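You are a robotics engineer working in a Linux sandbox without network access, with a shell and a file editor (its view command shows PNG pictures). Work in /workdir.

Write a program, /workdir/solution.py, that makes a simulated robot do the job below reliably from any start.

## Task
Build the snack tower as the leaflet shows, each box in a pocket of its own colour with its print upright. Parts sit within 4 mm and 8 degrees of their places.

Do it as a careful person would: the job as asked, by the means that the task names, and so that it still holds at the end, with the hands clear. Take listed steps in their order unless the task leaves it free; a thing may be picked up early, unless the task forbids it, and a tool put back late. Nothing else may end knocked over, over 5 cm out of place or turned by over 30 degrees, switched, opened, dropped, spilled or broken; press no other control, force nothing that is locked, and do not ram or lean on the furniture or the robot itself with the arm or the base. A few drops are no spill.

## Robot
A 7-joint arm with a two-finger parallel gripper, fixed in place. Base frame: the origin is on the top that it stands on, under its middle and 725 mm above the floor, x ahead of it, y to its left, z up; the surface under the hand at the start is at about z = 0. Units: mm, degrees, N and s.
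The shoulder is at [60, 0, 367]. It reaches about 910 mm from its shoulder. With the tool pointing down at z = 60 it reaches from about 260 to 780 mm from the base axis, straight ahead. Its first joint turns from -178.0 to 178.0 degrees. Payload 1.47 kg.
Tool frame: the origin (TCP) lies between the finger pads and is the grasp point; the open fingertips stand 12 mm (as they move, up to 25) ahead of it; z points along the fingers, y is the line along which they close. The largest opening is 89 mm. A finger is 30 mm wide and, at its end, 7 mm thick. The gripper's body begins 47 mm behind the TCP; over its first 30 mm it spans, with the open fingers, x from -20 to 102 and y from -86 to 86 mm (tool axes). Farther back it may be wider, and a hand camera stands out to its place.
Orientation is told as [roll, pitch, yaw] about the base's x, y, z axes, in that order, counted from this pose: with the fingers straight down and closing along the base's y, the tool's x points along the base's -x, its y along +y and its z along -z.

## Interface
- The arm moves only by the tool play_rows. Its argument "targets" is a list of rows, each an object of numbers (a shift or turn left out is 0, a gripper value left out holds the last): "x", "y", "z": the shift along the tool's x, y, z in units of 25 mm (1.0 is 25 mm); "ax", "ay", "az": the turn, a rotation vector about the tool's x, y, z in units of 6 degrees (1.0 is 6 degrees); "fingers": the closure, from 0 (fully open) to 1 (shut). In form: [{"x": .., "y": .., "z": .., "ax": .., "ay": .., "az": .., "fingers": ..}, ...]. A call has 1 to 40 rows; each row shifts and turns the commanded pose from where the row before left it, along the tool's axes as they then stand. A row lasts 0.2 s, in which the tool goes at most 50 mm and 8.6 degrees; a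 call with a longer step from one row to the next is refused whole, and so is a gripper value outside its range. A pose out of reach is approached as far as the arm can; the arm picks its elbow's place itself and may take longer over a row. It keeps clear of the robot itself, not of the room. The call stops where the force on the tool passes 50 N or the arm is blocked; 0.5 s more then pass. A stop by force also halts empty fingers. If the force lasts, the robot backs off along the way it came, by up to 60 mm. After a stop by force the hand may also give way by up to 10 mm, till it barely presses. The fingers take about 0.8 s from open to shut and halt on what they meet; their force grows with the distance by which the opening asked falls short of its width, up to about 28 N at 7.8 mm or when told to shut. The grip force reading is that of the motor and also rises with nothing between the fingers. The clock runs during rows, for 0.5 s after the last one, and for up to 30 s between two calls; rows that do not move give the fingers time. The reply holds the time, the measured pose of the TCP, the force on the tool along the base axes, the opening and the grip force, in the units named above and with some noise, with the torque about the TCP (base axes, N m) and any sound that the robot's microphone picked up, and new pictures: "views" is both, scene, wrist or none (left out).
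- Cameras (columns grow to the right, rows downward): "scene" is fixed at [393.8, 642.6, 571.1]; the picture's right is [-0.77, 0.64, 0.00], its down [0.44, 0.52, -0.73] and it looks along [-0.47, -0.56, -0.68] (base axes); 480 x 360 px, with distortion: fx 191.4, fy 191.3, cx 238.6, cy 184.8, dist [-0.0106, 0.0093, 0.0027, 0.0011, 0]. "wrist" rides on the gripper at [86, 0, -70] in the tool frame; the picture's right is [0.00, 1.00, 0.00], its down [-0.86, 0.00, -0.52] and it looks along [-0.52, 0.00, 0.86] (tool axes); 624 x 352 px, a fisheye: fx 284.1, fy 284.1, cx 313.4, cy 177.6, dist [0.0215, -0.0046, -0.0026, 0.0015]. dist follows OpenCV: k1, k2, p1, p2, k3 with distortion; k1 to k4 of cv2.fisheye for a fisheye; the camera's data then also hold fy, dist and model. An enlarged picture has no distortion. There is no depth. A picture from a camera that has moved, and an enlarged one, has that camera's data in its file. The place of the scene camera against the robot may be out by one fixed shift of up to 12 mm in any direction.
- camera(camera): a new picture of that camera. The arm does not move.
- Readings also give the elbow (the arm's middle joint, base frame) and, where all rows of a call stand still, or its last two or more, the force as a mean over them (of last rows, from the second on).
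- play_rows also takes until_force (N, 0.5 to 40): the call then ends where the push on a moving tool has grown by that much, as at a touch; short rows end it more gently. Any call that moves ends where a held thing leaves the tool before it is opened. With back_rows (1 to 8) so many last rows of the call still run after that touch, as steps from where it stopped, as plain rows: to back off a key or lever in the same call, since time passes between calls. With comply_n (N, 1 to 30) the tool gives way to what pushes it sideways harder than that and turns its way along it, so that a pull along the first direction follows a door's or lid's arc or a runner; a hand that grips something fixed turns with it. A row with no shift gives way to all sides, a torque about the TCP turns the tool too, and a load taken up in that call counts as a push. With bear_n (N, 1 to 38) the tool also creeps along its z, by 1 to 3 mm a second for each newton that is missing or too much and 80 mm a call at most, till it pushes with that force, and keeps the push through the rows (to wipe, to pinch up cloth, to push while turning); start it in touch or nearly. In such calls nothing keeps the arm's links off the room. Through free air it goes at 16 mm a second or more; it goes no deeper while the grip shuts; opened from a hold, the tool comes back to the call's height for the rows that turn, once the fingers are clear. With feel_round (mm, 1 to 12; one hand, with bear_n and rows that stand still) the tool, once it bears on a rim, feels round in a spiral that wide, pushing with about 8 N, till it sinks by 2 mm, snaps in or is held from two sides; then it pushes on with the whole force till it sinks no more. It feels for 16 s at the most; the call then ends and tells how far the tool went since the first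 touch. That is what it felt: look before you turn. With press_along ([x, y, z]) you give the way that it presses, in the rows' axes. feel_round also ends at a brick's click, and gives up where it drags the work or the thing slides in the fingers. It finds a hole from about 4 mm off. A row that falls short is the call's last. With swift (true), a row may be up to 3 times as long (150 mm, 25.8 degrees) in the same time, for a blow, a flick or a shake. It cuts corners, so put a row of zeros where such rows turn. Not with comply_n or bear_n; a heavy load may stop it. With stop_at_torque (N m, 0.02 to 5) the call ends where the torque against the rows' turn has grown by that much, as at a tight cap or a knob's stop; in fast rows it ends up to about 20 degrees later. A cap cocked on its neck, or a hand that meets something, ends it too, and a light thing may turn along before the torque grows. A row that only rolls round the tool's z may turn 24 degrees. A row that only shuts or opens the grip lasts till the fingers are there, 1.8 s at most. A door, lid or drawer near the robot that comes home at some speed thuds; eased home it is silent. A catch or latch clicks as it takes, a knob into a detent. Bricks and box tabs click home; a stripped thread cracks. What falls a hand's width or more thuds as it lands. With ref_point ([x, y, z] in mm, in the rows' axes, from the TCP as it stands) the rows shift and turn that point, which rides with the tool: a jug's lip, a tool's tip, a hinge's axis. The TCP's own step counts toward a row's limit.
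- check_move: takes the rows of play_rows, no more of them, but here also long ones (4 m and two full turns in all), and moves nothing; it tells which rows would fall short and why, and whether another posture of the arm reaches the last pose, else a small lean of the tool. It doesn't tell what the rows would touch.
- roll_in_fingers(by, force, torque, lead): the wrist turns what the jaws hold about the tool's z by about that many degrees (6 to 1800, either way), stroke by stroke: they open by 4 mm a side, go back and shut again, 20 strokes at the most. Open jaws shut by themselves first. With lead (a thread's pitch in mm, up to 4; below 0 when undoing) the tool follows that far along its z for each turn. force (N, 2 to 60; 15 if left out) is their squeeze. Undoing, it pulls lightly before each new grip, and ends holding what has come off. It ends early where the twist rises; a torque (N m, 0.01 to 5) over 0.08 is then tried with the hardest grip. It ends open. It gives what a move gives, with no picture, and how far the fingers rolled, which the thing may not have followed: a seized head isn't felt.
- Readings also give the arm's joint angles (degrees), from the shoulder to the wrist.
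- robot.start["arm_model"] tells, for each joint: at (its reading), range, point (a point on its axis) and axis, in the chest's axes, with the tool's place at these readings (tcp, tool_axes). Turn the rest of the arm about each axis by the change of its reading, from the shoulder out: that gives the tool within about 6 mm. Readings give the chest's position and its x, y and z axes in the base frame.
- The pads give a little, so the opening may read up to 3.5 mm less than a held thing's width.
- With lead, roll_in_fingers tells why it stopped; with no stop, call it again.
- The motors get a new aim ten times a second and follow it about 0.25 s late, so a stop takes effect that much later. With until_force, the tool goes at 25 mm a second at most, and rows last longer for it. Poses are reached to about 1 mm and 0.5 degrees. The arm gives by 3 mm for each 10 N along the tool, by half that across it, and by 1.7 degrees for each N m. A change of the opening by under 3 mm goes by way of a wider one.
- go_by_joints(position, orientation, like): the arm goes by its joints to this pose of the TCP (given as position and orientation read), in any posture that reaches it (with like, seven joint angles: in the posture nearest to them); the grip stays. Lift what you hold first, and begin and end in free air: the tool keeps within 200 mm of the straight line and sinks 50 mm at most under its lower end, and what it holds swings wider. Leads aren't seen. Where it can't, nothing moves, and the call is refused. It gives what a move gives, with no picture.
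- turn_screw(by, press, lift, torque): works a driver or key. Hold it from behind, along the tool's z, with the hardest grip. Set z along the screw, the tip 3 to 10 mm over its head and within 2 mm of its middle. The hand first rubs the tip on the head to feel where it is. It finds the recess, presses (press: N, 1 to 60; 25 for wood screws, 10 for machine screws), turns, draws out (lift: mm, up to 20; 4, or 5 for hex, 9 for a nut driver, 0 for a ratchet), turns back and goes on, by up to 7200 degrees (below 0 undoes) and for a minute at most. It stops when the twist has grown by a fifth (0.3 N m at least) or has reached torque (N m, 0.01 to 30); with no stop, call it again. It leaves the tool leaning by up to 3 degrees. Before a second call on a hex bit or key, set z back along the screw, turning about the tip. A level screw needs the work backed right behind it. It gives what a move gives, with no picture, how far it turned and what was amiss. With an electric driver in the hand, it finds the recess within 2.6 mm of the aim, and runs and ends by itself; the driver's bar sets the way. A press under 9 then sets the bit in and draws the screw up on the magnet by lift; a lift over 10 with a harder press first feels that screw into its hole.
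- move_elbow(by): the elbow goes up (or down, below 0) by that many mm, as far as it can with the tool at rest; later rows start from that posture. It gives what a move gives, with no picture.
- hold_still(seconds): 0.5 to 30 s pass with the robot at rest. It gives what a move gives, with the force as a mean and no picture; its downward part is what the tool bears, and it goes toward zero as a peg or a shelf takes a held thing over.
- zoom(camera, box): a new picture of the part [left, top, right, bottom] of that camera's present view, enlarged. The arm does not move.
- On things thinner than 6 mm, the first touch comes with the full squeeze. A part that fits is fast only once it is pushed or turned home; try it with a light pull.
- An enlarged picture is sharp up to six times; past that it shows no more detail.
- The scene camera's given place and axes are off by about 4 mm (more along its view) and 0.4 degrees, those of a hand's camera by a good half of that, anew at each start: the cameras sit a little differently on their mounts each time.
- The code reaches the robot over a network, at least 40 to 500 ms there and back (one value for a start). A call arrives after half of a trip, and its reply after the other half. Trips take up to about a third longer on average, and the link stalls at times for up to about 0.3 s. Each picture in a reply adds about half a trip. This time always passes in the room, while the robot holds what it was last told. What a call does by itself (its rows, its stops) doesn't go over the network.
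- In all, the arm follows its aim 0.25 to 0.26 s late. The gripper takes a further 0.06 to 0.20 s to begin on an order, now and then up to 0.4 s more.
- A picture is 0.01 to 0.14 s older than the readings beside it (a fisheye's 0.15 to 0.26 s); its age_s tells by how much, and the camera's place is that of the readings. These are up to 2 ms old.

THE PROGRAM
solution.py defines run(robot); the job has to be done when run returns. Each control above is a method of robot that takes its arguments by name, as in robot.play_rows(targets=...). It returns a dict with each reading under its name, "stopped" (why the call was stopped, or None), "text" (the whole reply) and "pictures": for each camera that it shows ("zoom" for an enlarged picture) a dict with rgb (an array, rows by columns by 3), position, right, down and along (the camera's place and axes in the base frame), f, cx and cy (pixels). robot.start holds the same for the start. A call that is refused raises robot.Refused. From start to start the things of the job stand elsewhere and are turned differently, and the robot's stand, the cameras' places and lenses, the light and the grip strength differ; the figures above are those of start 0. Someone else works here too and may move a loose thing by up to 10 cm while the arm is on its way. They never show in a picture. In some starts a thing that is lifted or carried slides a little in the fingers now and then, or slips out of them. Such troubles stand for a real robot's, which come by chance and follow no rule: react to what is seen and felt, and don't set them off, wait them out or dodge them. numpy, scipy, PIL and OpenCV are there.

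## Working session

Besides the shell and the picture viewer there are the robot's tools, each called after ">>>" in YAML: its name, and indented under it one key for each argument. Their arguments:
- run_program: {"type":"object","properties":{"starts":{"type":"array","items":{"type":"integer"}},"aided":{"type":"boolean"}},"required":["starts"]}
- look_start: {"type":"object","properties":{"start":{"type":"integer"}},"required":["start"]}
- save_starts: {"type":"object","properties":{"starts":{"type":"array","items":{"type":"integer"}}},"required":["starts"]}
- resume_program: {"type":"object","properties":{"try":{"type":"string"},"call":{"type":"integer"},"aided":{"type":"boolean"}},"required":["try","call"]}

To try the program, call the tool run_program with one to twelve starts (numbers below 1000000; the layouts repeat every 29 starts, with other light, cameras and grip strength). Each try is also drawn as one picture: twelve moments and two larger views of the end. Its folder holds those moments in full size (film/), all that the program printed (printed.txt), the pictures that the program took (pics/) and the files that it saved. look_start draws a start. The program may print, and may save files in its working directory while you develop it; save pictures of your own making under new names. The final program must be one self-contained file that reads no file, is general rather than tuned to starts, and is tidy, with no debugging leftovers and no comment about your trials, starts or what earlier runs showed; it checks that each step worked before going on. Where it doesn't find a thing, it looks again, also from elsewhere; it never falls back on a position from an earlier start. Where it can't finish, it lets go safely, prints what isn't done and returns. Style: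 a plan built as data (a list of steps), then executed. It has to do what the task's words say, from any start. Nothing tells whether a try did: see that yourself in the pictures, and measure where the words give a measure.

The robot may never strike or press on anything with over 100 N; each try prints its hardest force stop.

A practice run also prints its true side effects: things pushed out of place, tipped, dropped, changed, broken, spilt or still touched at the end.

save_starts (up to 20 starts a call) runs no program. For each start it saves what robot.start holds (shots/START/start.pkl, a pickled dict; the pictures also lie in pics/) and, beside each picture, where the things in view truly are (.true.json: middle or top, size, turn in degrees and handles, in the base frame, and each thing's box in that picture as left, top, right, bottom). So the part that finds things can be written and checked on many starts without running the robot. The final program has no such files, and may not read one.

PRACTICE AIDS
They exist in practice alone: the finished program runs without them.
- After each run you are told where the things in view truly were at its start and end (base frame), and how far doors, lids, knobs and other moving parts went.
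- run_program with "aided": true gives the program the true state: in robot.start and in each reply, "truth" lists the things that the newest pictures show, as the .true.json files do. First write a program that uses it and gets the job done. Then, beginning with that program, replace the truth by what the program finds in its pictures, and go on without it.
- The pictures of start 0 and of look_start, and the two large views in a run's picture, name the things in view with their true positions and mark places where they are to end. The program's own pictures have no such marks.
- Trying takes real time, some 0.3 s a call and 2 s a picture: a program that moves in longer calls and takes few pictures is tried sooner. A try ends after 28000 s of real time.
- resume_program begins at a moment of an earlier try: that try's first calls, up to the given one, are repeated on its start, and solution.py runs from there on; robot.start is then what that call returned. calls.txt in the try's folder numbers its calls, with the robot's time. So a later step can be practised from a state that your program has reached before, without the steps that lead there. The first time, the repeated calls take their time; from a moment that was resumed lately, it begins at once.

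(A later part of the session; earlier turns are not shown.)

>>> run_program:
  starts: [0,9,10,11,13,15,18,25]
  aided: true

```text
start 0: the program ran to its end; ended at 1436 s after 921 calls; force stops 0; side effects: none; picture: runs/011_start0/film.png
truly, at the start (base frame, mm): tower base middle [321.0, -197.0, 19.0], turned -65.0 degrees; centre post middle [577.0, 66.0, 50.0], turned -50.0 degrees; red wafer box middle [253.0, 309.0, 20.0], turned 69.0 degrees; blue wafer box middle [486.0, 109.0, 40.0], turned 35.0 degrees; red wafer box middle [316.0, -14.0, 48.0], turned 134.0 degrees; blue wafer box middle [570.0, 225.0, 40.0], turned -110.0 degrees; red wafer box middle [135.0, -289.0, 40.0], turned 66.0 degrees; blue wafer box middle [453.0, 211.0, 40.0], turned -92.0 degrees; red wafer box middle [323.0, 58.0, 48.0], turned -162.0 degrees; blue wafer box middle [209.0, 144.0, 48.0], turned -45.0 degrees; green mint box middle [150.0, -579.0, 9.0], turned 39.0 degrees; green mint box middle [262.0, -495.0, 36.0], turned -15.0 degrees; green mint box middle [74.0, -558.0, 28.0], turned -125.0 degrees; green mint box middle [434.0, -421.0, 36.0], turned 88.0 degrees; upper tier middle [372.0, -530.0, 37.0], turned -97.0 degrees; flower topper middle [289.0, -710.0, 35.0], turned -88.0 degrees
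truly, at the end (base frame, mm): tower base middle [324.0, -193.0, 19.0], turned -68.0 degrees; centre post middle [324.0, -193.0, 62.0], turned -158.0 degrees; red wafer box middle [299.0, -130.0, 52.0], turned -159.0 degrees; blue wafer box middle [296.0, -256.0, 52.0], turned -24.0 degrees; red wafer box middle [387.0, -168.0, 52.0], turned 111.0 degrees; blue wafer box middle [261.0, -167.0, 52.0], turned 67.0 degrees; red wafer box middle [261.0, -218.0, 52.0], turned 112.0 degrees; red wafer box middle [350.0, -257.0, 52.0], turned -158.0 degrees; blue wafer box middle [351.0, -131.0, 52.0], turned -26.0 degrees; green mint box middle [278.0, -212.0, 132.0], turned -69.0 degrees; green mint box middle [307.0, -146.0, 132.0], turned -159.0 degrees; green mint box middle [343.0, -240.0, 132.0], turned -159.0 degrees; green mint box middle [372.0, -175.0, 132.0], turned -69.0 degrees; upper tier middle [325.0, -194.0, 125.0], turned 21.0 degrees; flower topper middle [73.0, -477.0, 14.0], turned -3.0 degrees
NOT DONE: flower into

start 9: the program ran to its end; ended at 2121 s after 677 calls; force stops 0; side effects: none; picture: runs/011_start9/film.png
truly, at the start (base frame, mm): tower base middle [359.0, -272.0, 19.0], turned 84.0 degrees; centre post middle [483.0, -33.0, 21.0], turned 107.0 degrees; red wafer box middle [271.0, 73.0, 48.0], turned 76.0 degrees; blue wafer box middle [576.0, 87.0, 40.0], turned -3.0 degrees; red wafer box middle [494.0, 85.0, 9.0], turned 109.0 degrees; blue wafer box middle [130.0, -345.0, 40.0], turned 68.0 degrees; red wafer box middle [339.0, 73.0, 48.0], turned -64.0 degrees; blue wafer box middle [424.0, 218.0, 40.0], turned 136.0 degrees; red wafer box middle [233.0, -5.0, 48.0], turned 175.0 degrees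; blue wafer box middle [298.0, -118.0, 40.0], turned 132.0 degrees; green mint box middle [576.0, -529.0, 28.0], turned -139.0 degrees; green mint box middle [188.0, -440.0, 9.0], turned -27.0 degrees; green mint box middle [206.0, -318.0, 28.0], turned -43.0 degrees; green mint box middle [166.0, -549.0, 36.0], turned 10.0 degrees; upper tier middle [330.0, -727.0, 37.0], turned -21.0 degrees; flower topper middle [447.0, -429.0, 35.0], turned 86.0 degrees
truly, at the end (base frame, mm): tower base middle [363.0, -272.0, 19.0], turned 83.0 degrees; centre post middle [363.0, -273.0, 62.0], turned 174.0 degrees; red wafer box middle [271.0, 73.0, 48.0], turned 76.0 degrees; blue wafer box middle [576.0, 87.0, 40.0], turned -3.0 degrees; red wafer box middle [494.0, 85.0, 9.0], turned 109.0 degrees; blue wafer box middle [130.0, -345.0, 40.0], turned 68.0 degrees; blue wafer box middle [424.0, 218.0, 40.0], turned 136.0 degrees; red wafer box middle [233.0, -5.0, 48.0], turned 175.0 degrees; blue wafer box middle [298.0, -118.0, 40.0], turned 132.0 degrees; green mint box middle [576.0, -529.0, 28.0], turned -139.0 degrees; green mint box middle [188.0, -440.0, 9.0], turned -27.0 degrees; green mint box middle [206.0, -318.0, 28.0], turned -43.0 degrees; green mint box middle [166.0, -549.0, 36.0], turned 10.0 degrees; upper tier middle [330.0, -727.0, 37.0], turned -21.0 degrees; flower topper middle [447.0, -429.0, 35.0], turned 86.0 degrees; snack tower leaflet middle [593.0, -270.0, 133.0], turned -90.0 degrees
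NOT DONE: centre post 
NOT DONE: red boxes in
NOT DONE: blue boxes i
NOT DONE: upper tier o
NOT DONE: green boxes 
NOT DONE: flower into

start 10: the program ran to its end; ended at 1385 s after 954 calls; force stops 0; side effects: none; picture: runs/011_start10/film.png
truly, at the start (base frame, mm): tower base middle [396.0, 68.0, 19.0], turned 141.0 degrees; centre post middle [310.0, 371.0, 50.0], turned 113.0 degrees; red wafer box middle [364.0, 286.0, 40.0], turned -68.0 degrees; blue wafer box middle [37.0, 453.0, 9.0], turned 56.0 degrees; red wafer box middle [39.0, 351.0, 48.0], turned -138.0 degrees; blue wafer box middle [263.0, 154.0, 40.0], turned 66.0 degrees; red wafer box middle [279.0, 233.0, 48.0], turned -84.0 degrees; blue wafer box middle [165.0, 325.0, 48.0], turned 117.0 degrees; red wafer box middle [177.0, 502.0, 9.0], turned 140.0 degrees; blue wafer box middle [77.0, 292.0, 48.0], turned -15.0 degrees; green mint box middle [640.0, -43.0, 36.0], turned -101.0 degrees; green mint box middle [512.0, -104.0, 36.0], turned 11.0 degrees; green mint box middle [306.0, -157.0, 28.0], turned -121.0 degrees; green mint box middle [409.0, -197.0, 9.0], turned -53.0 degrees; upper tier middle [712.0, -233.0, 37.0], turned -123.0 degrees; flower topper middle [542.0, -356.0, 14.0], turned -47.0 degrees
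truly, at the end (base frame, mm): tower base middle [396.0, 68.0, 19.0], turned 141.0 degrees; centre post middle [397.0, 68.0, 62.0], turned 51.0 degrees; blue wafer box middle [329.0, 62.0, 52.0], turned 96.0 degrees; red wafer box middle [439.0, 122.0, 52.0], turned 141.0 degrees; red wafer box middle [343.0, 112.0, 52.0], turned -129.0 degrees; blue wafer box middle [389.0, 135.0, 52.0], turned 6.0 degrees; red wafer box middle [353.0, 16.0, 52.0], turned 141.0 degrees; blue wafer box middle [403.0, 1.0, 52.0], turned -175.0 degrees; green mint box middle [359.0, 100.0, 132.0], turned -129.0 degrees; green mint box middle [366.0, 29.0, 132.0], turned -39.0 degrees; green mint box middle [429.0, 108.0, 132.0], turned -39.0 degrees; green mint box middle [437.0, 37.0, 132.0], turned -129.0 degrees; upper tier middle [397.0, 68.0, 125.0], turned 51.0 degrees; flower topper middle [286.0, 472.0, 14.0], turned -54.0 degrees; wafer board middle [144.0, 278.0, 10.0], turned -45.0 degrees
NOT DONE: flower into

start 11: the program ran to its end; ended at 319 s after 138 calls; force stops 0; side effects: none; picture: runs/011_start11/film.png
truly, at the start (base frame, mm): tower base middle [337.0, 371.0, 19.0], turned 4.0 degrees; centre post middle [-181.0, 208.0, 50.0], turned 150.0 degrees; red wafer box middle [90.0, 335.0, 48.0], turned 155.0 degrees; blue wafer box middle [72.0, 264.0, 48.0], turned 174.0 degrees; red wafer box middle [184.0, 244.0, 9.0], turned -171.0 degrees; blue wafer box middle [-92.0, 269.0, 48.0], turned 168.0 degrees; red wafer box middle [207.0, 315.0, 9.0], turned 61.0 degrees; blue wafer box middle [50.0, 569.0, 40.0], turned 94.0 degrees; red wafer box middle [-95.0, 499.0, 20.0], turned 96.0 degrees; blue wafer box middle [133.0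, 470.0, 40.0], turned -24.0 degrees; green mint box middle [629.0, 485.0, 18.0], turned -102.0 degrees; green mint box middle [502.0, 420.0, 36.0], turned -8.0 degrees; green mint box middle [651.0, 130.0, 9.0], turned -173.0 degrees; green mint box middle [373.0, 142.0, 28.0], turned -143.0 degrees; upper tier middle [722.0, 338.0, 37.0], turned -1.0 degrees; flower topper middle [540.0, 308.0, 43.0], turned -30.0 degrees
truly, at the end (base frame, mm): tower base middle [337.0, 371.0, 19.0], turned 4.0 degrees; centre post middle [-181.0, 208.0, 50.0], turned 150.0 degrees; red wafer box middle [90.0, 335.0, 48.0], turned 155.0 degrees; blue wafer box middle [72.0, 264.0, 48.0], turned 174.0 degrees; red wafer box middle [184.0, 244.0, 9.0], turned -171.0 degrees; blue wafer box middle [-92.0, 269.0, 48.0], turned 168.0 degrees; red wafer box middle [207.0, 315.0, 9.0], turned 61.0 degrees; blue wafer box middle [50.0, 569.0, 40.0], turned 94.0 degrees; red wafer box middle [-95.0, 499.0, 20.0], turned 96.0 degrees; blue wafer box middle [133.0, 470.0, 40.0], turned -24.0 degrees; green mint box middle [629.0, 485.0, 18.0], turned -102.0 degrees; green mint box middle [502.0, 420.0, 36.0], turned -8.0 degrees; green mint box middle [651.0, 130.0, 9.0], turned -173.0 degrees; green mint box middle [373.0, 142.0, 28.0], turned -143.0 degrees; upper tier middle [722.0, 338.0, 37.0], turned -1.0 degrees; flower topper middle [540.0, 308.0, 43.0], turned -30.0 degrees
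NOT DONE: centre post 
NOT DONE: red boxes in
NOT DONE: blue boxes i
NOT DONE: upper tier o
NOT DONE: green boxes 
NOT DONE: flower into

start 13: the program ran to its end; ended at 1486 s after 894 calls; force stops 0; side effects: none; picture: runs/011_start13/film.png
truly, at the start (base frame, mm): tower base middle [321.0, -316.0, 19.0], turned 179.0 degrees; centre post middle [471.0, -147.0, 33.0], turned 81.0 degrees; red wafer box middle [328.0, 191.0, 9.0], turned -175.0 degrees; blue wafer box middle [359.0, -180.0, 40.0], turned -166.0 degrees; red wafer box middle [248.0, -105.0, 48.0], turned -104.0 degrees; blue wafer box middle [238.0, -38.0, 48.0], turned 11.0 degrees; red wafer box middle [264.0, 211.0, 40.0], turned 65.0 degrees; blue wafer box middle [535.0, 117.0, 40.0], turned -22.0 degrees; red wafer box middle [348.0, -128.0, 48.0], turned 79.0 degrees; blue wafer box middle [313.0, 30.0, 48.0], turned 150.0 degrees; green mint box middle [122.0, -300.0, 28.0], turned 149.0 degrees; green mint box middle [214.0, -460.0, 28.0], turned -173.0 degrees; green mint box middle [436.0, -562.0, 36.0], turned 108.0 degrees; green mint box middle [78.0, -721.0, 28.0], turned 49.0 degrees; upper tier middle [374.0, -726.0, 37.0], turned -13.0 degrees; flower topper middle [69.0, -411.0, 35.0], turned 170.0 degrees
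truly, at the end (base frame, mm): tower base middle [323.0, -315.0, 19.0], turned 178.0 degrees; centre post middle [324.0, -315.0, 62.0], turned 178.0 degrees; red wafer box middle [326.0, -246.0, 52.0], turned -2.0 degrees; blue wafer box middle [278.0, -266.0, 52.0], turned 43.0 degrees; red wafer box middle [321.0, -383.0, 52.0], turned 178.0 degrees; red wafer box middle [256.0, -312.0, 52.0], turned -92.0 degrees; blue wafer box middle [371.0, -365.0, 52.0], turned -137.0 degrees; blue wafer box middle [275.0, -362.0, 52.0], turned 133.0 degrees; green mint box middle [326.0, -266.0, 132.0], turned 178.0 degrees; green mint box middle [323.0, -367.0, 132.0], turned 178.0 degrees; green mint box middle [375.0, -318.0, 132.0], turned 88.0 degrees; green mint box middle [273.0, -315.0, 132.0], turned -92.0 degrees; upper tier middle [324.0, -316.0, 125.0], turned 178.0 degrees; flower topper middle [80.0, -415.0, 14.0], turned -124.0 degrees
NOT DONE: flower into

start 15: the program ran to its end; ended at 1543 s after 866 calls; force stops 0; side effects: none; picture: runs/011_start15/film.png
truly, at the start (base frame, mm): tower base middle [417.0, 348.0, 19.0], turned 95.0 degrees; centre post middle [-104.0, 357.0, 50.0], turned 49.0 degrees; red wafer box middle [264.0, 281.0, 40.0], turned -1.0 degrees; blue wafer box middle [138.0, 537.0, 40.0], turned 140.0 degrees; red wafer box middle [28.0, 555.0, 40.0], turned -126.0 degrees; blue wafer box middle [273.0, 424.0, 40.0], turned 81.0 degrees; red wafer box middle [527.0, 135.0, 40.0], turned 113.0 degrees; blue wafer box middle [156.0, 478.0, 40.0], turned 85.0 degrees; red wafer box middle [-116.0, 265.0, 40.0], turned -178.0 degrees; blue wafer box middle [287.0, 315.0, 16.0], turned 64.0 degrees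; green mint box middle [500.0, 64.0, 28.0], turned -154.0 degrees; green mint box middle [497.0, 208.0, 28.0], turned 172.0 degrees; green mint box middle [737.0, 129.0, 28.0], turned 33.0 degrees; green mint box middle [650.0, 494.0, 9.0], turned -13.0 degrees; upper tier middle [804.0, 411.0, 37.0], turned 25.0 degrees; flower topper middle [655.0, 299.0, 43.0], turned 51.0 degrees
truly, at the end (base frame, mm): tower base middle [414.0, 353.0, 19.0], turned 97.0 degrees; red wafer box middle [347.0, 345.0, 52.0], turned 97.0 degrees; blue wafer box middle [457.0, 407.0, 52.0], turned 142.0 degrees; red wafer box middle [481.0, 361.0, 52.0], turned 96.0 degrees; blue wafer box middle [361.0, 396.0, 52.0], turned 53.0 degrees; red wafer box middle [406.0, 421.0, 52.0], turned 8.0 degrees; blue wafer box middle [372.0, 299.0, 52.0], turned -39.0 degrees; green mint box middle [465.0, 359.0, 132.0], turned -83.0 degrees; green mint box middle [408.0, 404.0, 132.0], turned -172.0 degrees; green mint box middle [419.0, 302.0, 132.0], turned -173.0 degrees; green mint box middle [650.0, 494.0, 9.0], turned -13.0 degrees; upper tier middle [414.0, 353.0, 125.0], turned -83.0 degrees; flower topper middle [655.0, 299.0, 43.0], turned 51.0 degrees; snack tower leaflet middle [409.0, 593.0, 133.0], turned -3.0 degrees; tier board middle [761.0, 318.0, 16.0], turned 7.0 degrees
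NOT DONE: green boxes 
NOT DONE: flower into

start 18: the program ran to its end; ended at 944 s after 526 calls; force stops 0; side effects: none; picture: runs/011_start18/film.png
truly, at the start (base frame, mm): tower base middle [308.0, 80.0, 19.0], turned -90.0 degrees; centre post middle [514.0, 596.0, 50.0], turned -31.0 degrees; red wafer box middle [265.0, 239.0, 40.0], turned -13.0 degrees; blue wafer box middle [452.0, 284.0, 40.0], turned -32.0 degrees; red wafer box middle [388.0, 220.0, 40.0], turned 15.0 degrees; blue wafer box middle [171.0, 195.0, 40.0], turned 80.0 degrees; red wafer box middle [325.0, 278.0, 48.0], turned -40.0 degrees; blue wafer box middle [525.0, 386.0, 40.0], turned -46.0 degrees; red wafer box middle [374.0, 400.0, 48.0], turned -80.0 degrees; blue wafer box middle [445.0, 150.0, 40.0], turned -165.0 degrees; green mint box middle [455.0, -15.0, 28.0], turned -116.0 degrees; green mint box middle [184.0, -58.0, 28.0], turned 106.0 degrees; green mint box middle [302.0, -275.0, 36.0], turned 119.0 degrees; green mint box middle [346.0, -173.0, 36.0], turned 94.0 degrees; upper tier middle [248.0, -413.0, 35.0], turned -76.0 degrees; flower topper middle [232.0, -253.0, 43.0], turned -132.0 degrees
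truly, at the end (base frame, mm): tower base middle [302.0, 78.0, 19.0], turned -87.0 degrees; red wafer box middle [371.0, 82.0, 52.0], turned 93.0 degrees; blue wafer box middle [348.0, 128.0, 52.0], turned -42.0 degrees; red wafer box middle [299.0, 146.0, 52.0], turned 3.0 degrees; blue wafer box middle [252.0, 123.0, 52.0], turned 48.0 degrees; red wafer box middle [235.0, 75.0, 52.0], turned 93.0 degrees; blue wafer box middle [353.0, 34.0, 52.0], turned 48.0 degrees; red wafer box middle [306.0, 10.0, 52.0], turned -179.0 degrees; green mint box middle [354.0, 81.0, 132.0], turned -86.0 degrees; green mint box middle [184.0, -58.0, 28.0], turned 106.0 degrees; green mint box middle [299.0, 128.0, 132.0], turned -176.0 degrees; green mint box middle [306.0, 27.0, 132.0], turned -177.0 degrees; upper tier middle [302.0, 78.0, 125.0], turned 4.0 degrees; flower topper middle [232.0, -253.0, 43.0], turned -132.0 degrees; tier board middle [233.0, -253.0, 16.0], turned -85.0 degrees; snack tower leaflet middle [593.0, 80.0, 133.0], turned -90.0 degrees
NOT DONE: green boxes 
NOT DONE: flower into

start 25: the program ran to its end; ended at 1443 s after 1041 calls; force stops 0; side effects: none; picture: runs/011_start25/film.png
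truly, at the start (base frame, mm): tower base middle [274.0, -299.0, 19.0], turned 180.0 degrees; centre post middle [764.0, -249.0, 50.0], turned 95.0 degrees; red wafer box middle [656.0, -344.0, 48.0], turned -134.0 degrees; blue wafer box middle [598.0, -339.0, 48.0], turned -92.0 degrees; red wafer box middle [655.0, -252.0, 48.0], turned -12.0 degrees; blue wafer box middle [482.0, -492.0, 11.0], turned 155.0 degrees; red wafer box middle [671.0, -546.0, 40.0], turned 152.0 degrees; blue wafer box middle [780.0, -388.0, 40.0], turned 70.0 degrees; red wafer box middle [421.0, -438.0, 40.0], turned -29.0 degrees; blue wafer box middle [421.0, -361.0, 40.0], turned -57.0 degrees; green mint box middle [174.0, -119.0, 28.0], turned -64.0 degrees; green mint box middle [171.0, -451.0, 28.0], turned -164.0 degrees; green mint box middle [38.0, -401.0, 36.0], turned 71.0 degrees; green mint box middle [-279.0, -267.0, 28.0], turned 121.0 degrees; upper tier middle [-140.0, -359.0, 37.0], turned 150.0 degrees; flower topper middle [128.0, -221.0, 35.0], turned 2.0 degrees
truly, at the end (base frame, mm): tower base middle [273.0, -299.0, 19.0], turned -180.0 degrees; blue wafer box middle [321.0, -347.0, 52.0], turned 46.0 degrees; red wafer box middle [204.0, -299.0, 52.0], turned -90.0 degrees; blue wafer box middle [226.0, -347.0, 52.0], turned -46.0 degrees; red wafer box middle [274.0, -368.0, 52.0], turned 0.0 degrees; green mint box middle [274.0, -250.0, 132.0], turned -180.0 degrees; green mint box middle [275.0, -351.0, 132.0], turned 180.0 degrees; green mint box middle [223.0, -301.0, 132.0], turned -90.0 degrees; green mint box middle [324.0, -300.0, 132.0], turned -90.0 degrees; upper tier middle [273.0, -300.0, 125.0], turned 0.0 degrees; flower topper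 middle [476.0, -59.0, 14.0], turned -83.0 degrees; wafer board middle [595.0, -298.0, 10.0], turned 180.0 degrees
NOT DONE: flower into
```

```bash
cd /workdir && ls && ls runs | tail -20 && wc -l src/*.py && cat dev/s.sh && dev/s.sh 011
```

```text
__pycache__
build.sh
dev
pics
runs
shots
solution.py
src
start0
summ.py
summ.txt
005_start0
006_start0
007_start0
007_start12
007_start15
007_start25
008_start0
008_start12
008_start20
009_start0
009_start12
010_start0
011_start0
011_start10
011_start11
011_start13
011_start15
011_start18
011_start25
011_start9
  262 src/p1_geometry.py
  111 src/p2_things.py
  277 src/p3_arm.py
  198 src/p4_vision.py
  214 src/p5_find.py
  172 src/p6_world.py
   76 src/p7_eyes.py
  186 src/p8_plan.py
  456 src/p9_build.py
 1952 total
#!/bin/bash
# summary of a batch: s.sh 011
for d in /workdir/runs/$1_start*; do echo "== ${d##*/} $(tail -1 $d/log.txt)"; grep -a 'TROUBLE\|FINAL\|NOT DONE\|Noth\|Error\|REFUSED\|STOP\|FAIL\|PLAN none' $d/log.txt | grep -v 'STOP.*left the tool' | sed 's/; the commanded.*//; s/TROUBLE the/T/' | cut -c1-${2:-230} | awk '{k=$0; sub(/^\[[^]]*\]/,"",k); if (c[k]++<2) print}' | head -${3:-14}; done
== 011_start0 [1435s v191] END real 2649 cpu 155
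[2s v0]   REFUSED go_by_joints it found no way there; nothing moved
[8s v0]   REFUSED go_by_joints it found no way there; nothing moved
[364s v45] TROUBLE drawing back: the arm fell short
[375s v49] T blue wafer box has shifted
[389s v53] T blue wafer box has shifted
[416s v58] TROUBLE lowering: stopped in row 4: the force on the tool changed by as much as was asked
[553s v76] T blue wafer box isn't where it was
[856s v116] T flower topper doesn't go in
[874s v119] T flower topper isn't where it was
[920s v127]   STOP play_rows stopped in row 5: it sank and bears again, or is held from two sides
[987s v130] T flower topper doesn't go in
[1011s v133] T flower topper isn't where it was
NOT DONE: flower into the tier's hub
[1435s v191] FINAL cen0.0/0/0 red0.9/0/0 red0.6/0/0 red0.6/0/0 red0.6/0/0 blu0.4/0/0 blu0.9/0/0 blu0.7/0/0 blu1.4/0/0 upp1.4/0/0 gre0.4/0/0 gre1.3/0/0 gre2.2/0/0 gre1.4/0/0 flo?
== 011_start10 [1384s v183] END real 2502 cpu 153
[14s v3]   REFUSED go_by_joints it found no way there; nothing moved
[261s v38] TROUBLE no clear way
[692s v95]   REFUSED go_by_joints it found no way there; nothing moved
[782s v105] T flower topper doesn't go in
[851s v113] T flower topper doesn't go in
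[1007s v132] T flower topper isn't where it was
[1104s v145] T flower topper isn't where it was
NOT DONE: flower into the tier's hub
[1384s v183] FINAL cen1.0/0/0 red1.1/0/0 red1.0/0/0 red0.9/0/0 red1.0/0/0 blu1.4/0/0 blu0.8/0/0 blu0.9/0/0 blu0.8/0/0 upp1.0/0/0 gre2.7/0/0 gre2.3/0/0 gre1.7/0/0 gre0.9/0/0 flo?
== 011_start11 [319s v52] END real 720 cpu 164
[16s v3]   REFUSED go_by_joints it found no way there; nothing moved
[72s v15] discover centre post FAIL centre[495.0, 76.0, 21.0]t90 [0.02, 6129.51, 0.29] 9.3s
[138s v23] T centre post isn't where it was
[156s v26] discover centre post FAIL centre[-120.0, 240.0, 29.0]t90 [0.13, -91.26, -0.04] 2.4s
[156s v26] discover centre post FAIL centre[-120.0, 240.0, 29.0]t90 [0.13, -91.26, -0.04] 4.9s
[193s v33] discover centre post FAIL centre[331.0, -51.0, 50.0]t0 [0.07, 2179.4, 0.8] 5.4s
[193s v33] discover centre post FAIL centre[348.0, -45.0, 62.0]t50L [0.04, 2863.54, 1.0] 11.4s
[262s v41] TROUBLE no clear way
[267s v42] TROUBLE no clear way
NOT DONE: centre post into the base
NOT DONE: red boxes into the red pockets
NOT DONE: blue boxes into the blue pockets
NOT DONE: upper tier onto the post
NOT DONE: green boxes into the green pockets
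== 011_start13 [1485s v169] END real 2565 cpu 159
[5s v0]   REFUSED go_by_joints it found no way there; nothing moved
[145s v20]   STOP play_rows stopped in row 5: it sank and bears again, or is held from two sides
[808s v94] T flower topper doesn't go in
[829s v97] T flower topper isn't where it was
[918s v107] T flower topper doesn't go in
[937s v110] T flower topper isn't where it was
[1202s v139] TROUBLE backing out: the arm fell short
NOT DONE: flower into the tier's hub
[1485s v169] FINAL cen1.0/0/0 red1.3/0/0 red0.4/0/0 red1.0/0/0 red1.0/0/0 blu1.9/0/0 blu1.5/0/0 blu0.5/0/0 blu1.7/0/0 upp1.4/0/0 gre2.1/0/0 gre2.0/0/0 gre1.5/0/0 gre2.4/0/0 flo?
== 011_start15 [1542s v209] END real 2661 cpu 298
[56s v14] discover centre post FAIL centre[-137.0, 355.0, 21.0]t90 [0.15, 7235.78, 0.83] 6.9s
[108s v21] discover centre post FAIL centre[240.0, -56.0, 21.0]t90 [0.03, 2256.31, 0.49] 4.8s
[108s v21] discover centre post FAIL centre[240.0, -56.0, 21.0]t90 [0.03, 2256.31, 0.49] 10.5s
[155s v28] discover centre post FAIL centre[560.0, 61.0, 52.0]t20L [0.07, 5199.87, 0.55] 7.9s
[155s v28] discover centre post FAIL centre[558.0, 23.0, 21.0]t90 [0.03, 4590.93, 0.44] 15.5s
[282s v39] TROUBLE drawing back: the arm fell short
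[330s v44] TROUBLE backing out: the arm fell short
[533s v65] TROUBLE drawing back: the arm fell short
[549s v69] T red wafer box was touched too early
[680s v85] T blue wafer box isn't where it was
[694s v88] discover blue wafer box FAIL blue w[385.0, 362.0, 41.0]t3L [0.57, -1.8, -0.0] 2.0s
[694s v88] discover blue wafer box FAIL blue w[358.0, 398.0, 84.0]t49L [0.36, 205.38, 0.12] 3.8s
[735s v91] TROUBLE lowering: stopped in row 3: the force on the tool changed by as much as was asked
[776s v96] TROUBLE lowering: stopped in row 3: the force on the tool changed by as much as was asked
== 011_start18 [943s v120] END real 1639 cpu 197
[13s v3]   REFUSED go_by_joints it found no way there; nothing moved
[19s v3]   REFUSED go_by_joints it found no way there; nothing moved
[192s v24]   STOP play_rows stopped in row 5: it sank and bears again, or is held from two sides
[592s v73] T green mint box was touched too early
[632s v78] T green mint box was touched too early
[655s v82] PLAN none green [185.0, -58.0, 28.0]t0 3.6s
[655s v82] T green mint box can't be taken
[900s v113] PLAN none green [184.0, -58.0, 28.0]t0 3.6s
[900s v113] T green mint box can't be taken
[906s v114] PLAN none green [184.0, -58.0, 28.0]t0 3.3s
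[912s v115] PLAN none green [184.0, -58.0, 28.0]t0 3.6s
[918s v116] PLAN none green [184.0, -58.0, 28.0]t0 3.3s
[924s v117] PLAN none green [184.0, -58.0, 28.0]t0 3.4s
[936s v119] PLAN none green [184.0, -58.0, 28.0]t0 3.4s
== 011_start25 [1443s v192] END real 2619 cpu 147
[4s v0]   REFUSED go_by_joints it found no way there; nothing moved
[10s v1]   REFUSED go_by_joints it found no way there; nothing moved
[479s v67] T blue wafer box isn't where it was
[801s v111] T flower topper doesn't go in
[820s v114] T flower topper isn't where it was
[891s v124] T flower topper doesn't go in
[915s v127] T flower topper isn't where it was
NOT DONE: flower into the tier's hub
[1443s v192] FINAL cen1.0/0/0 red0.8/0/0 red1.3/0/0 red0.2/0/0 red1.6/0/0 blu1.2/0/0 blu0.3/0/0 blu0.8/0/0 blu1.2/0/0 upp1.0/0/0 gre2.3/0/0 gre2.2/0/0 gre1.0/0/0 gre2.3/0/0 flo?
== 011_start9 [2120s v281] END real 3858 cpu 1310
[2s v0]   REFUSED go_by_joints it found no way there; nothing moved
[8s v0]   REFUSED go_by_joints it found no way there; nothing moved
[118s v18] TROUBLE no clear way
[205s v25] TROUBLE drawing back: the arm fell short
[206s v26] T centre post isn't where it was
[216s v29] discover centre post FAIL centre[155.0, -233.0, 50.0]t0 [0.1, 7204.66, 0.92] 2.2s
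[216s v29] discover centre post FAIL centre[156.0, -216.0, 21.0]t90 [0.04, 5723.02, 0.97] 4.6s
[247s v36] discover centre post FAIL centre[73.0, -452.0, 50.0]t0 [0.0, 963.7, 0.23] 5.3s
[247s v36] discover centre post FAIL centre[-45.0, -294.0, 55.0]t43L [0.07, 1734.68, 0.95] 11.2s
[296s v43] discover centre post FAIL centre[70.0, -420.0, 33.0]t114L [0.04, 700.0, 0.06] 7.9s
[296s v43] discover centre post FAIL centre[-27.0, -95.0, 137.0]t89L [0.09, 1602.19, 0.62] 13.6s
[350s v50] discover flower topper FAIL flower[447.0, -429.0, 36.0]t1L [0.63, 163.14, 0.02] 10.0s
[350s v50] discover centre post FAIL centre[26.0, -465.0, 21.0]t90 [0.02, 6504.76, 0.53] 8.8s
[350s v50] discover flower topper FAIL flower[447.0, -429.0, 36.0]t1L [0.63, 163.03, 0.02] 18.8s
```

```bash
cd /workdir; cat src/p1_geometry.py src/p2_things.py
```

```text
"""Builds the snack tower.

The program keeps a model of the table and of everything on it, fitted to
pictures from the hand's camera. PLAN lists the leaflet's steps. Each step
finds its part, plans a grasp that also suits the part's seat, measures how
the part lies in the fingers, puts it in, and looks whether it sits there.
Units: mm, N; angles are in degrees except joint angles, which are radians.
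"""
import time
from collections import namedtuple
from dataclasses import dataclass
from functools import lru_cache
from itertools import product

import cv2
import numpy as np
from scipy import ndimage
from scipy.linalg import block_diag
from scipy.spatial.transform import Rotation

# ---------------------------------------------------------------- geometry

UP = np.array([0.0, 0.0, 1.0])


def shift(x=0.0, y=0.0, z=0.0):
    pose = np.eye(4)
    pose[:3, 3] = x, y, z
    return pose


def twist(rotvec, offset=(0, 0, 0)):
    """The pose with this rotation vector (radians) and this origin."""
    pose = shift(*offset)
    pose[:3, :3] = cv2.Rodrigues(np.asarray(rotvec, float))[0]
    return pose


def turn(axis, degrees):
    return twist(np.radians(degrees) * np.eye(3)["xyz".index(axis)])


def inverse(pose):
    return np.linalg.inv(pose)


def carry(pose, points):
    """Points moved by a pose, or by each pose of a stack."""
    return points @ np.swapaxes(pose[..., :3, :3], -1, -2) + pose[..., None, :3, 3]


def rotvec_of(pose):
    return Rotation.from_matrix(pose[..., :3, :3]).as_rotvec()


def norm(vectors):
    return np.sqrt((np.asarray(vectors) ** 2).sum(-1))


def unit(vectors):
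    return vectors / (norm(vectors)[..., None] + 1e-12)


def apart(a, b):
    """Distance and angle between two poses."""
    return norm(a[..., :3, 3] - b[..., :3, 3]), np.degrees(norm(rotvec_of(inverse(a) @ b)))


def within(a, b, mm, degrees):
    distance, angle = apart(a, b)
    return (distance < mm) & (angle < degrees)


def between(a, b, share):
    pose = a @ twist(rotvec_of(inverse(a) @ b) * share)
    pose[:3, 3] = a[:3, 3] + share * (b[:3, 3] - a[:3, 3])
    return pose


def tilt_of(pose):
    return np.degrees(np.arccos(np.clip(pose[..., 2, 2], -1, 1)))


def yaw_of(pose):
    return np.degrees(np.arctan2(pose[..., 1, 0], pose[..., 0, 0]))


def steps(low, high, pitch):
    """Evenly spread values from low to high, at most a pitch apart."""
    return np.linspace(low, high, int(np.ceil((high - low) / pitch - 1e-6)) + 1)


def lattice(*axes):
    return np.stack(np.meshgrid(*axes, indexing="ij"), -1).reshape(-1, len(axes))


# A block or an elliptic cylinder round its z axis; bore is the half size of a hole along z.
Solid = namedtuple("Solid", "pose half bore round colour")


def block(colour, width, depth, z0, z1, at=np.eye(4), bore=(0, 0), is_round=False):
    return Solid(at @ shift(z=(z0 + z1) / 2), np.array([width, depth, z1 - z0]) / 2,
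                 np.array(bore) / 2, is_round, colour)


def cylinder(colour, diameter, z0, z1, at=np.eye(4), bore=0):
    return block(colour, diameter, diameter, z0, z1, at, (bore, bore), True)


def placed(solids, pose):
    return [solid._replace(pose=pose @ solid.pose) for solid in solids]


def outline_distance(solid, half, x, y):
    if solid.round:
        return (np.hypot(x / half[0], y / half[1]) - 1) * min(half[:2])
    x, y = np.abs(x) - half[0], np.abs(y) - half[1]
    return np.hypot(np.maximum(x, 0), np.maximum(y, 0)) + np.minimum(np.maximum(x, y), 0)


def distance_to(solid, points):
    local = (points - solid.pose[:3, 3]) @ solid.pose[:3, :3]
    x, y, z = local[..., 0], local[..., 1], np.abs(local[..., 2]) - solid.half[2]
    side = outline_distance(solid, solid.half, x, y)
    if solid.bore[0]:
        side = np.maximum(side, -outline_distance(solid, solid.bore, x, y))
    return np.hypot(np.maximum(side, 0), np.maximum(z, 0)) + np.minimum(np.maximum(side, z), 0)


def clearance(solids, centres, radii, enough=40.0):
    """For each set of spheres (centres: sets x spheres x 3), its least gap to the solids."""
    gaps = np.full(len(centres), float(enough))
    if len(centres):
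        low, high = centres.min(1), centres.max(1)
        middle, spread = (low + high) / 2, norm(high - low) / 2 + radii.max()
        for solid in solids:
            near = np.flatnonzero(distance_to(solid, middle) - spread < gaps)
            if len(near):
                gaps[near] = np.minimum(gaps[near], (distance_to(solid, centres[near]) - radii).min(1))
    return gaps


def slab_span(start, way, half):
    way = np.where(np.abs(way) < 1e-9, 1e-9, way)
    a, b = (-half - start) / way, (half - start) / way
    return np.minimum(a, b), np.maximum(a, b)


def outline_span(solid, half, start, ways):
    if not solid.round:
        (x0, x1), (y0, y1) = (slab_span(start[k], ways[:, k], half[k]) for k in (0, 1))
        return np.maximum(x0, y0), np.minimum(x1, y1)
    start, ways = start[:2] / half[:2], ways[:, :2] / half[:2]
    a, b = (ways ** 2).sum(1) + 1e-15, ways @ start
    square = b * b - a * (start @ start - 1)
    root = np.sign(square) * np.sqrt(np.abs(square))
    return (-b - root) / a, (-b + root) / a


def cast(solids, origin, ways):
    """How far each ray goes and which solid it meets first (-1: none)."""
    depth, index = np.full(len(ways), np.inf), np.full(len(ways), -1)
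    for k, solid in enumerate(solids):
        offset = solid.pose[:3, 3] - origin
        radius, far = norm(solid.half), norm(offset)
        cone = np.sqrt(far ** 2 - radius ** 2) if far > radius else -np.inf
        rays = np.flatnonzero(ways @ offset > cone)
        if not len(rays):
            continue
        start, local = -offset @ solid.pose[:3, :3], ways[rays] @ solid.pose[:3, :3]
        (a, b), (z0, z1) = outline_span(solid, solid.half, start, local), slab_span(start[2], local[:, 2], solid.half[2])
        a, b = np.maximum(a, z0), np.minimum(b, z1)
        if solid.bore[0]:
            c, d = outline_span(solid, solid.bore, start, local)
            a = np.where((c < a) & (a < d), d, a)
        hit = (a < b) & (a > 0) & (a < depth[rays])
        depth[rays[hit]], index[rays[hit]] = a[hit], k
    return depth, index


def edges_of(solid, eye, pitch):
    """Points along a solid's edges, as seen from the eye, and the edges' directions there."""
    points, tangents = [], []

    def line(a, b):
        a, b = np.array(a), np.array(b)
        count = max(1, int(norm(b - a) / pitch))
        points.append(a + np.outer((np.arange(count) + 0.5) / count, b - a))
        tangents.append(np.tile(unit(b - a), (count, 1)))

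    top = solid.half[2]
    for half in [solid.half[:2]] + [solid.bore] * bool(solid.bore[0]):
        if solid.round:
            angle = np.linspace(0, 2 * np.pi, max(8, int(np.pi * half.sum() / pitch)), endpoint=False)
            for z in (-top, top):
                points.append(np.c_[half[0] * np.cos(angle), half[1] * np.sin(angle), 0 * angle + z])
                tangents.append(unit(np.c_[-half[0] * np.sin(angle), half[1] * np.cos(angle), 0 * angle]))
            seen = ((eye - solid.pose[:3, 3]) @ solid.pose[:3, :3])[:2] / half
            spread = np.arccos(min(1.0, 1 / (norm(seen) + 1e-9)))
            uprights = [half * (np.cos(a), np.sin(a)) for a in np.arctan2(seen[1], seen[0]) + np.array([-spread, spread])]
        else:
            uprights = [half * sign for sign in ((1, 1), (-1, 1), (-1, -1), (1, -1))]
            for z, k in product((-top, top), range(4)):
                line((*uprights[k - 1], z), (*uprights[k], z))
        for corner in uprights:
            line((*corner, -top), (*corner, top))
    return carry(solid.pose, np.vstack(points)), np.vstack(tangents) @ solid.pose[:3, :3].T


def skin_of(solid, pitch):
    """Patches that cover a solid: their middles, and their normals scaled by their areas."""
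    def middles(half):
        count = int(np.ceil(2 * half / pitch))
        return ((np.arange(count) + 0.5) / count * 2 - 1) * half

    points, faces, top = [], [], solid.half[2]
    for half, outward in [(solid.half[:2], 1)] + [(solid.bore, -1)] * bool(solid.bore[0]):
        if solid.round:
            angle = np.linspace(0, 2 * np.pi, max(6, int(np.pi * half.sum() / pitch)), endpoint=False)
            corners = half * np.c_[np.cos(angle), np.sin(angle)]
        else:
            ends = half * np.array([(1, 1), (-1, 1), (-1, -1), (1, -1)])
            corners = np.vstack([np.linspace(a, b, int(np.ceil(norm(b - a) / pitch)), endpoint=False)
                                 for a, b in zip(ends, np.roll(ends, -1, 0))])
        sides, zero = np.roll(corners, -1, 0) - corners, np.zeros(len(corners))
        levels = middles(top)
        for z in levels:
            points.append(np.c_[corners + sides / 2, zero + z])
            faces.append(np.c_[sides[:, 1], -sides[:, 0], zero] * outward * 2 * top / len(levels))
    if solid.bore[0]:
        lid = (corners + sides / 2) * (1 + solid.half[:2] / solid.bore) / 2
    else:
        lid = lattice(middles(solid.half[0]), middles(solid.half[1]))
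        lid = lid[outline_distance(solid, solid.half, *lid.T) < 0]
    area = (np.pi if solid.round else 4) * (solid.half[:2].prod() - solid.bore.prod())
    for side in (-1, 1):
        points.append(np.c_[lid, np.full(len(lid), side * top)])
        faces.append(np.tile(side * area / len(lid) * UP, (len(lid), 1)))
    return carry(solid.pose, np.vstack(points)), np.vstack(faces) @ solid.pose[:3, :3].T


def lowest(solids):
    """The height of the solids' lowest point."""
    def drop(solid):
        reach = np.abs(solid.pose[2, :3]) * solid.half
        return reach[2] + (norm(reach[:2]) if solid.round else reach[:2].sum())
    return min(solid.pose[2, 3] - drop(solid) for solid in solids)


def spheres_of(solids):
    """Spheres that fill the solids, each a little larger than would just fit."""
    centres, radii = [], []
    for solid in solids:
        radius = solid.half.min()
        inner = lattice(*(steps(radius - h, h - radius, 1.5 * radius) for h in solid.half))
        if solid.round:
            inner[:, :2] /= np.maximum(1, norm(inner[:, :2] / np.maximum(solid.half[:2] - radius, 1e-6)))[:, None]
        centres.append(carry(solid.pose, inner))
        radii.append(np.full(len(inner), 1.1 * radius))
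    return np.vstack(centres), np.concatenate(radii)


# ---------------------------------------------------------------- the things

DARK, WHITE, TAN, RED, BLUE, GREEN, PINK, PURPLE, HAND = range(9)


@dataclass(eq=False)
class Kind:
    name: str
    colour: int
    solids: list        # its shape, in a frame whose z is up when it stands
    half: np.ndarray    # half its overall size
    fold: int           # so many turns about its z look alike
    rests: list         # the ways in which it lies still, upright first


UPRIGHT = [np.eye(4)]
ROUNDING = 1.4       # of the boxes' edges
BOARD_TOP = 8.0
BASE_FLOOR, TIER_FLOOR = 12.0, 8.0
SHOULDER = 84.0      # from the post's foot to where the tier rests
STEM_SEAT = 28.0     # from the tier's underside to the bottom of the hole in its hub


def pocket_pose(angle, radius):
    return turn("z", angle) @ shift(radius) @ turn("z", 90)


BASE_POCKETS = [pocket_pose(45 * k, 68.2) for k in range(8)]
TIER_POCKETS = [pocket_pose(90 * k, 51.1) for k in range(4)]


def box_kind(name, colour, width, height):
    return Kind(name, colour, [block(colour, width, 18, 0, height)], np.array([width, 18, height]) / 2, 2,
                UPRIGHT + [turn("x", 90), turn("y", 90)])


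RED_BOX = box_kind("red wafer box", RED, 40, 80)
BLUE_BOX = box_kind("blue wafer box", BLUE, 40, 80)
GREEN_BOX = box_kind("green mint box", GREEN, 36, 56)
BOXES = (RED_BOX, BLUE_BOX, GREEN_BOX)

BASE = Kind("tower base", PINK,
            [cylinder(PINK, 182.4, 11.5, 38, bore=176.7), cylinder(TAN, 200, 0, 11.5),
             block(WHITE, 37, 37, 11.5, 29.6, bore=(27.8, 27.8))]
            + [block((RED, BLUE)[k % 2], 48, 25.8, 11.5, 33.6, at, (42.8, 20.4)) for k, at in enumerate(BASE_POCKETS)],
            np.array([100, 100, 19.0]), 4, UPRIGHT)
POST = Kind("centre post", WHITE,
            [cylinder(WHITE, 42, 20.4, 84.3), block(WHITE, 24, 24, 0, 20.4), block(WHITE, 18, 18, 84.3, 97)],
            np.array([21, 21, 50.0]), 4, UPRIGHT + [turn("x", 90) @ turn("z", roll) for roll in (0, 30, 60)])
TIER = Kind("upper tier", PINK,
            [cylinder(PINK, 143.6, 7.5, 28, bore=138), cylinder(TAN, 150, 0, 7.5), cylinder(WHITE, 40, 7.5, 58, bore=7)]
            + [block(GREEN, 43.8, 25.9, 7.5, 24.2, at, (38.4, 20.2)) for at in TIER_POCKETS],
            np.array([75, 75, 29.0]), 4, UPRIGHT)
FLOWER = Kind("flower topper", PURPLE,
              [block(PURPLE, 34, 19.7, -1.5, 1.5, turn("z", 60 * k) @ shift(15, 0, 56) @ turn("y", -42), is_round=True)
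               for k in range(6)] + [cylinder(GREEN, 5.8, 0, 52), cylinder(TAN, 15.6, 54, 61.6)],
              np.array([29, 26, 35.0]), 6, UPRIGHT + [turn("x", 70), turn("x", 180)])
LEAFLET = Kind("leaflet", WHITE,
               [block(WHITE, 297, 420, -3, 0, shift(-96, 0, 2) @ turn("y", -62) @ shift(148.5)),
                block(WHITE, 190, 420, 0, 3), block(HAND, 60, 300, 3, 200, shift(55))],
               np.array([96, 210, 132.0]), 1, UPRIGHT)


def board_kind(name, fittings):
    return Kind(name, TAN, [block(TAN, 260, 270, 0, BOARD_TOP)] + fittings, np.array([130, 135, 10.0]), 1, UPRIGHT)


WAFER_BOARD = board_kind("wafer board", [
    block(TAN, *size, BOARD_TOP, 20, shift(x, y), np.subtract(size, 8))
    for x, y in lattice([-86, 0, 86], [-88, 0, 88]) for size in [(36, 52) if x * y < 0 else (30, 52)]])
MINT_BOARD = board_kind("mint board", [block(TAN, 30, 48, BOARD_TOP, 20, shift(-93, y), (22, 40)) for y in (-102, -34, 34, 102)]
                        + [cylinder(TAN, 20, BOARD_TOP, 34, shift(40, 92), 7)])

# The table's frame has its x toward the back wall. A second wall stands at its right end,
# and a bench with other work on it adjoins its left end.
TABLE_HALF = np.array([400.0, 625.0])
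ROOM = [block(DARK, 4000, 4000, -200, 0),
        block(WHITE, 400, 4000, 0, 1600, shift(595)), block(WHITE, 4000, 400, 0, 1600, shift(0, -820)),
        block(HAND, 700, 600, 0, 90, shift(50, 985)), block(HAND, 300, 600, 0, 290, shift(290, 1100))]


class Thing:
    def __init__(self, kind, pose):
        self.kind, self.pose = kind, pose
        self.carrier = None     # the part of the tower that it sits in
        self.views = []         # pictures that show it where it is
        self.leans = False      # it doesn't lie flat on the ground
        self.failures = 0       # attempts to move it that came to nothing

    @property
    def solids(self):
        return placed(self.kind.solids, self.pose)

    @property
    def middle(self):
        return (self.pose @ shift(z=self.kind.half[2]))[:3, 3]


def twins(kind, pose):
    """All the poses in which the thing looks as it does in this one."""
    return [pose @ turn("z", 360 * k / kind.fold) for k in range(kind.fold)]


def nearest_twin(kind, pose, like):
    return min(twins(kind, pose), key=lambda twin: apart(twin, like)[1])


def end_for_end(kind, pose):
    return pose @ shift(z=2 * kind.half[2]) @ turn("y", 180)
```

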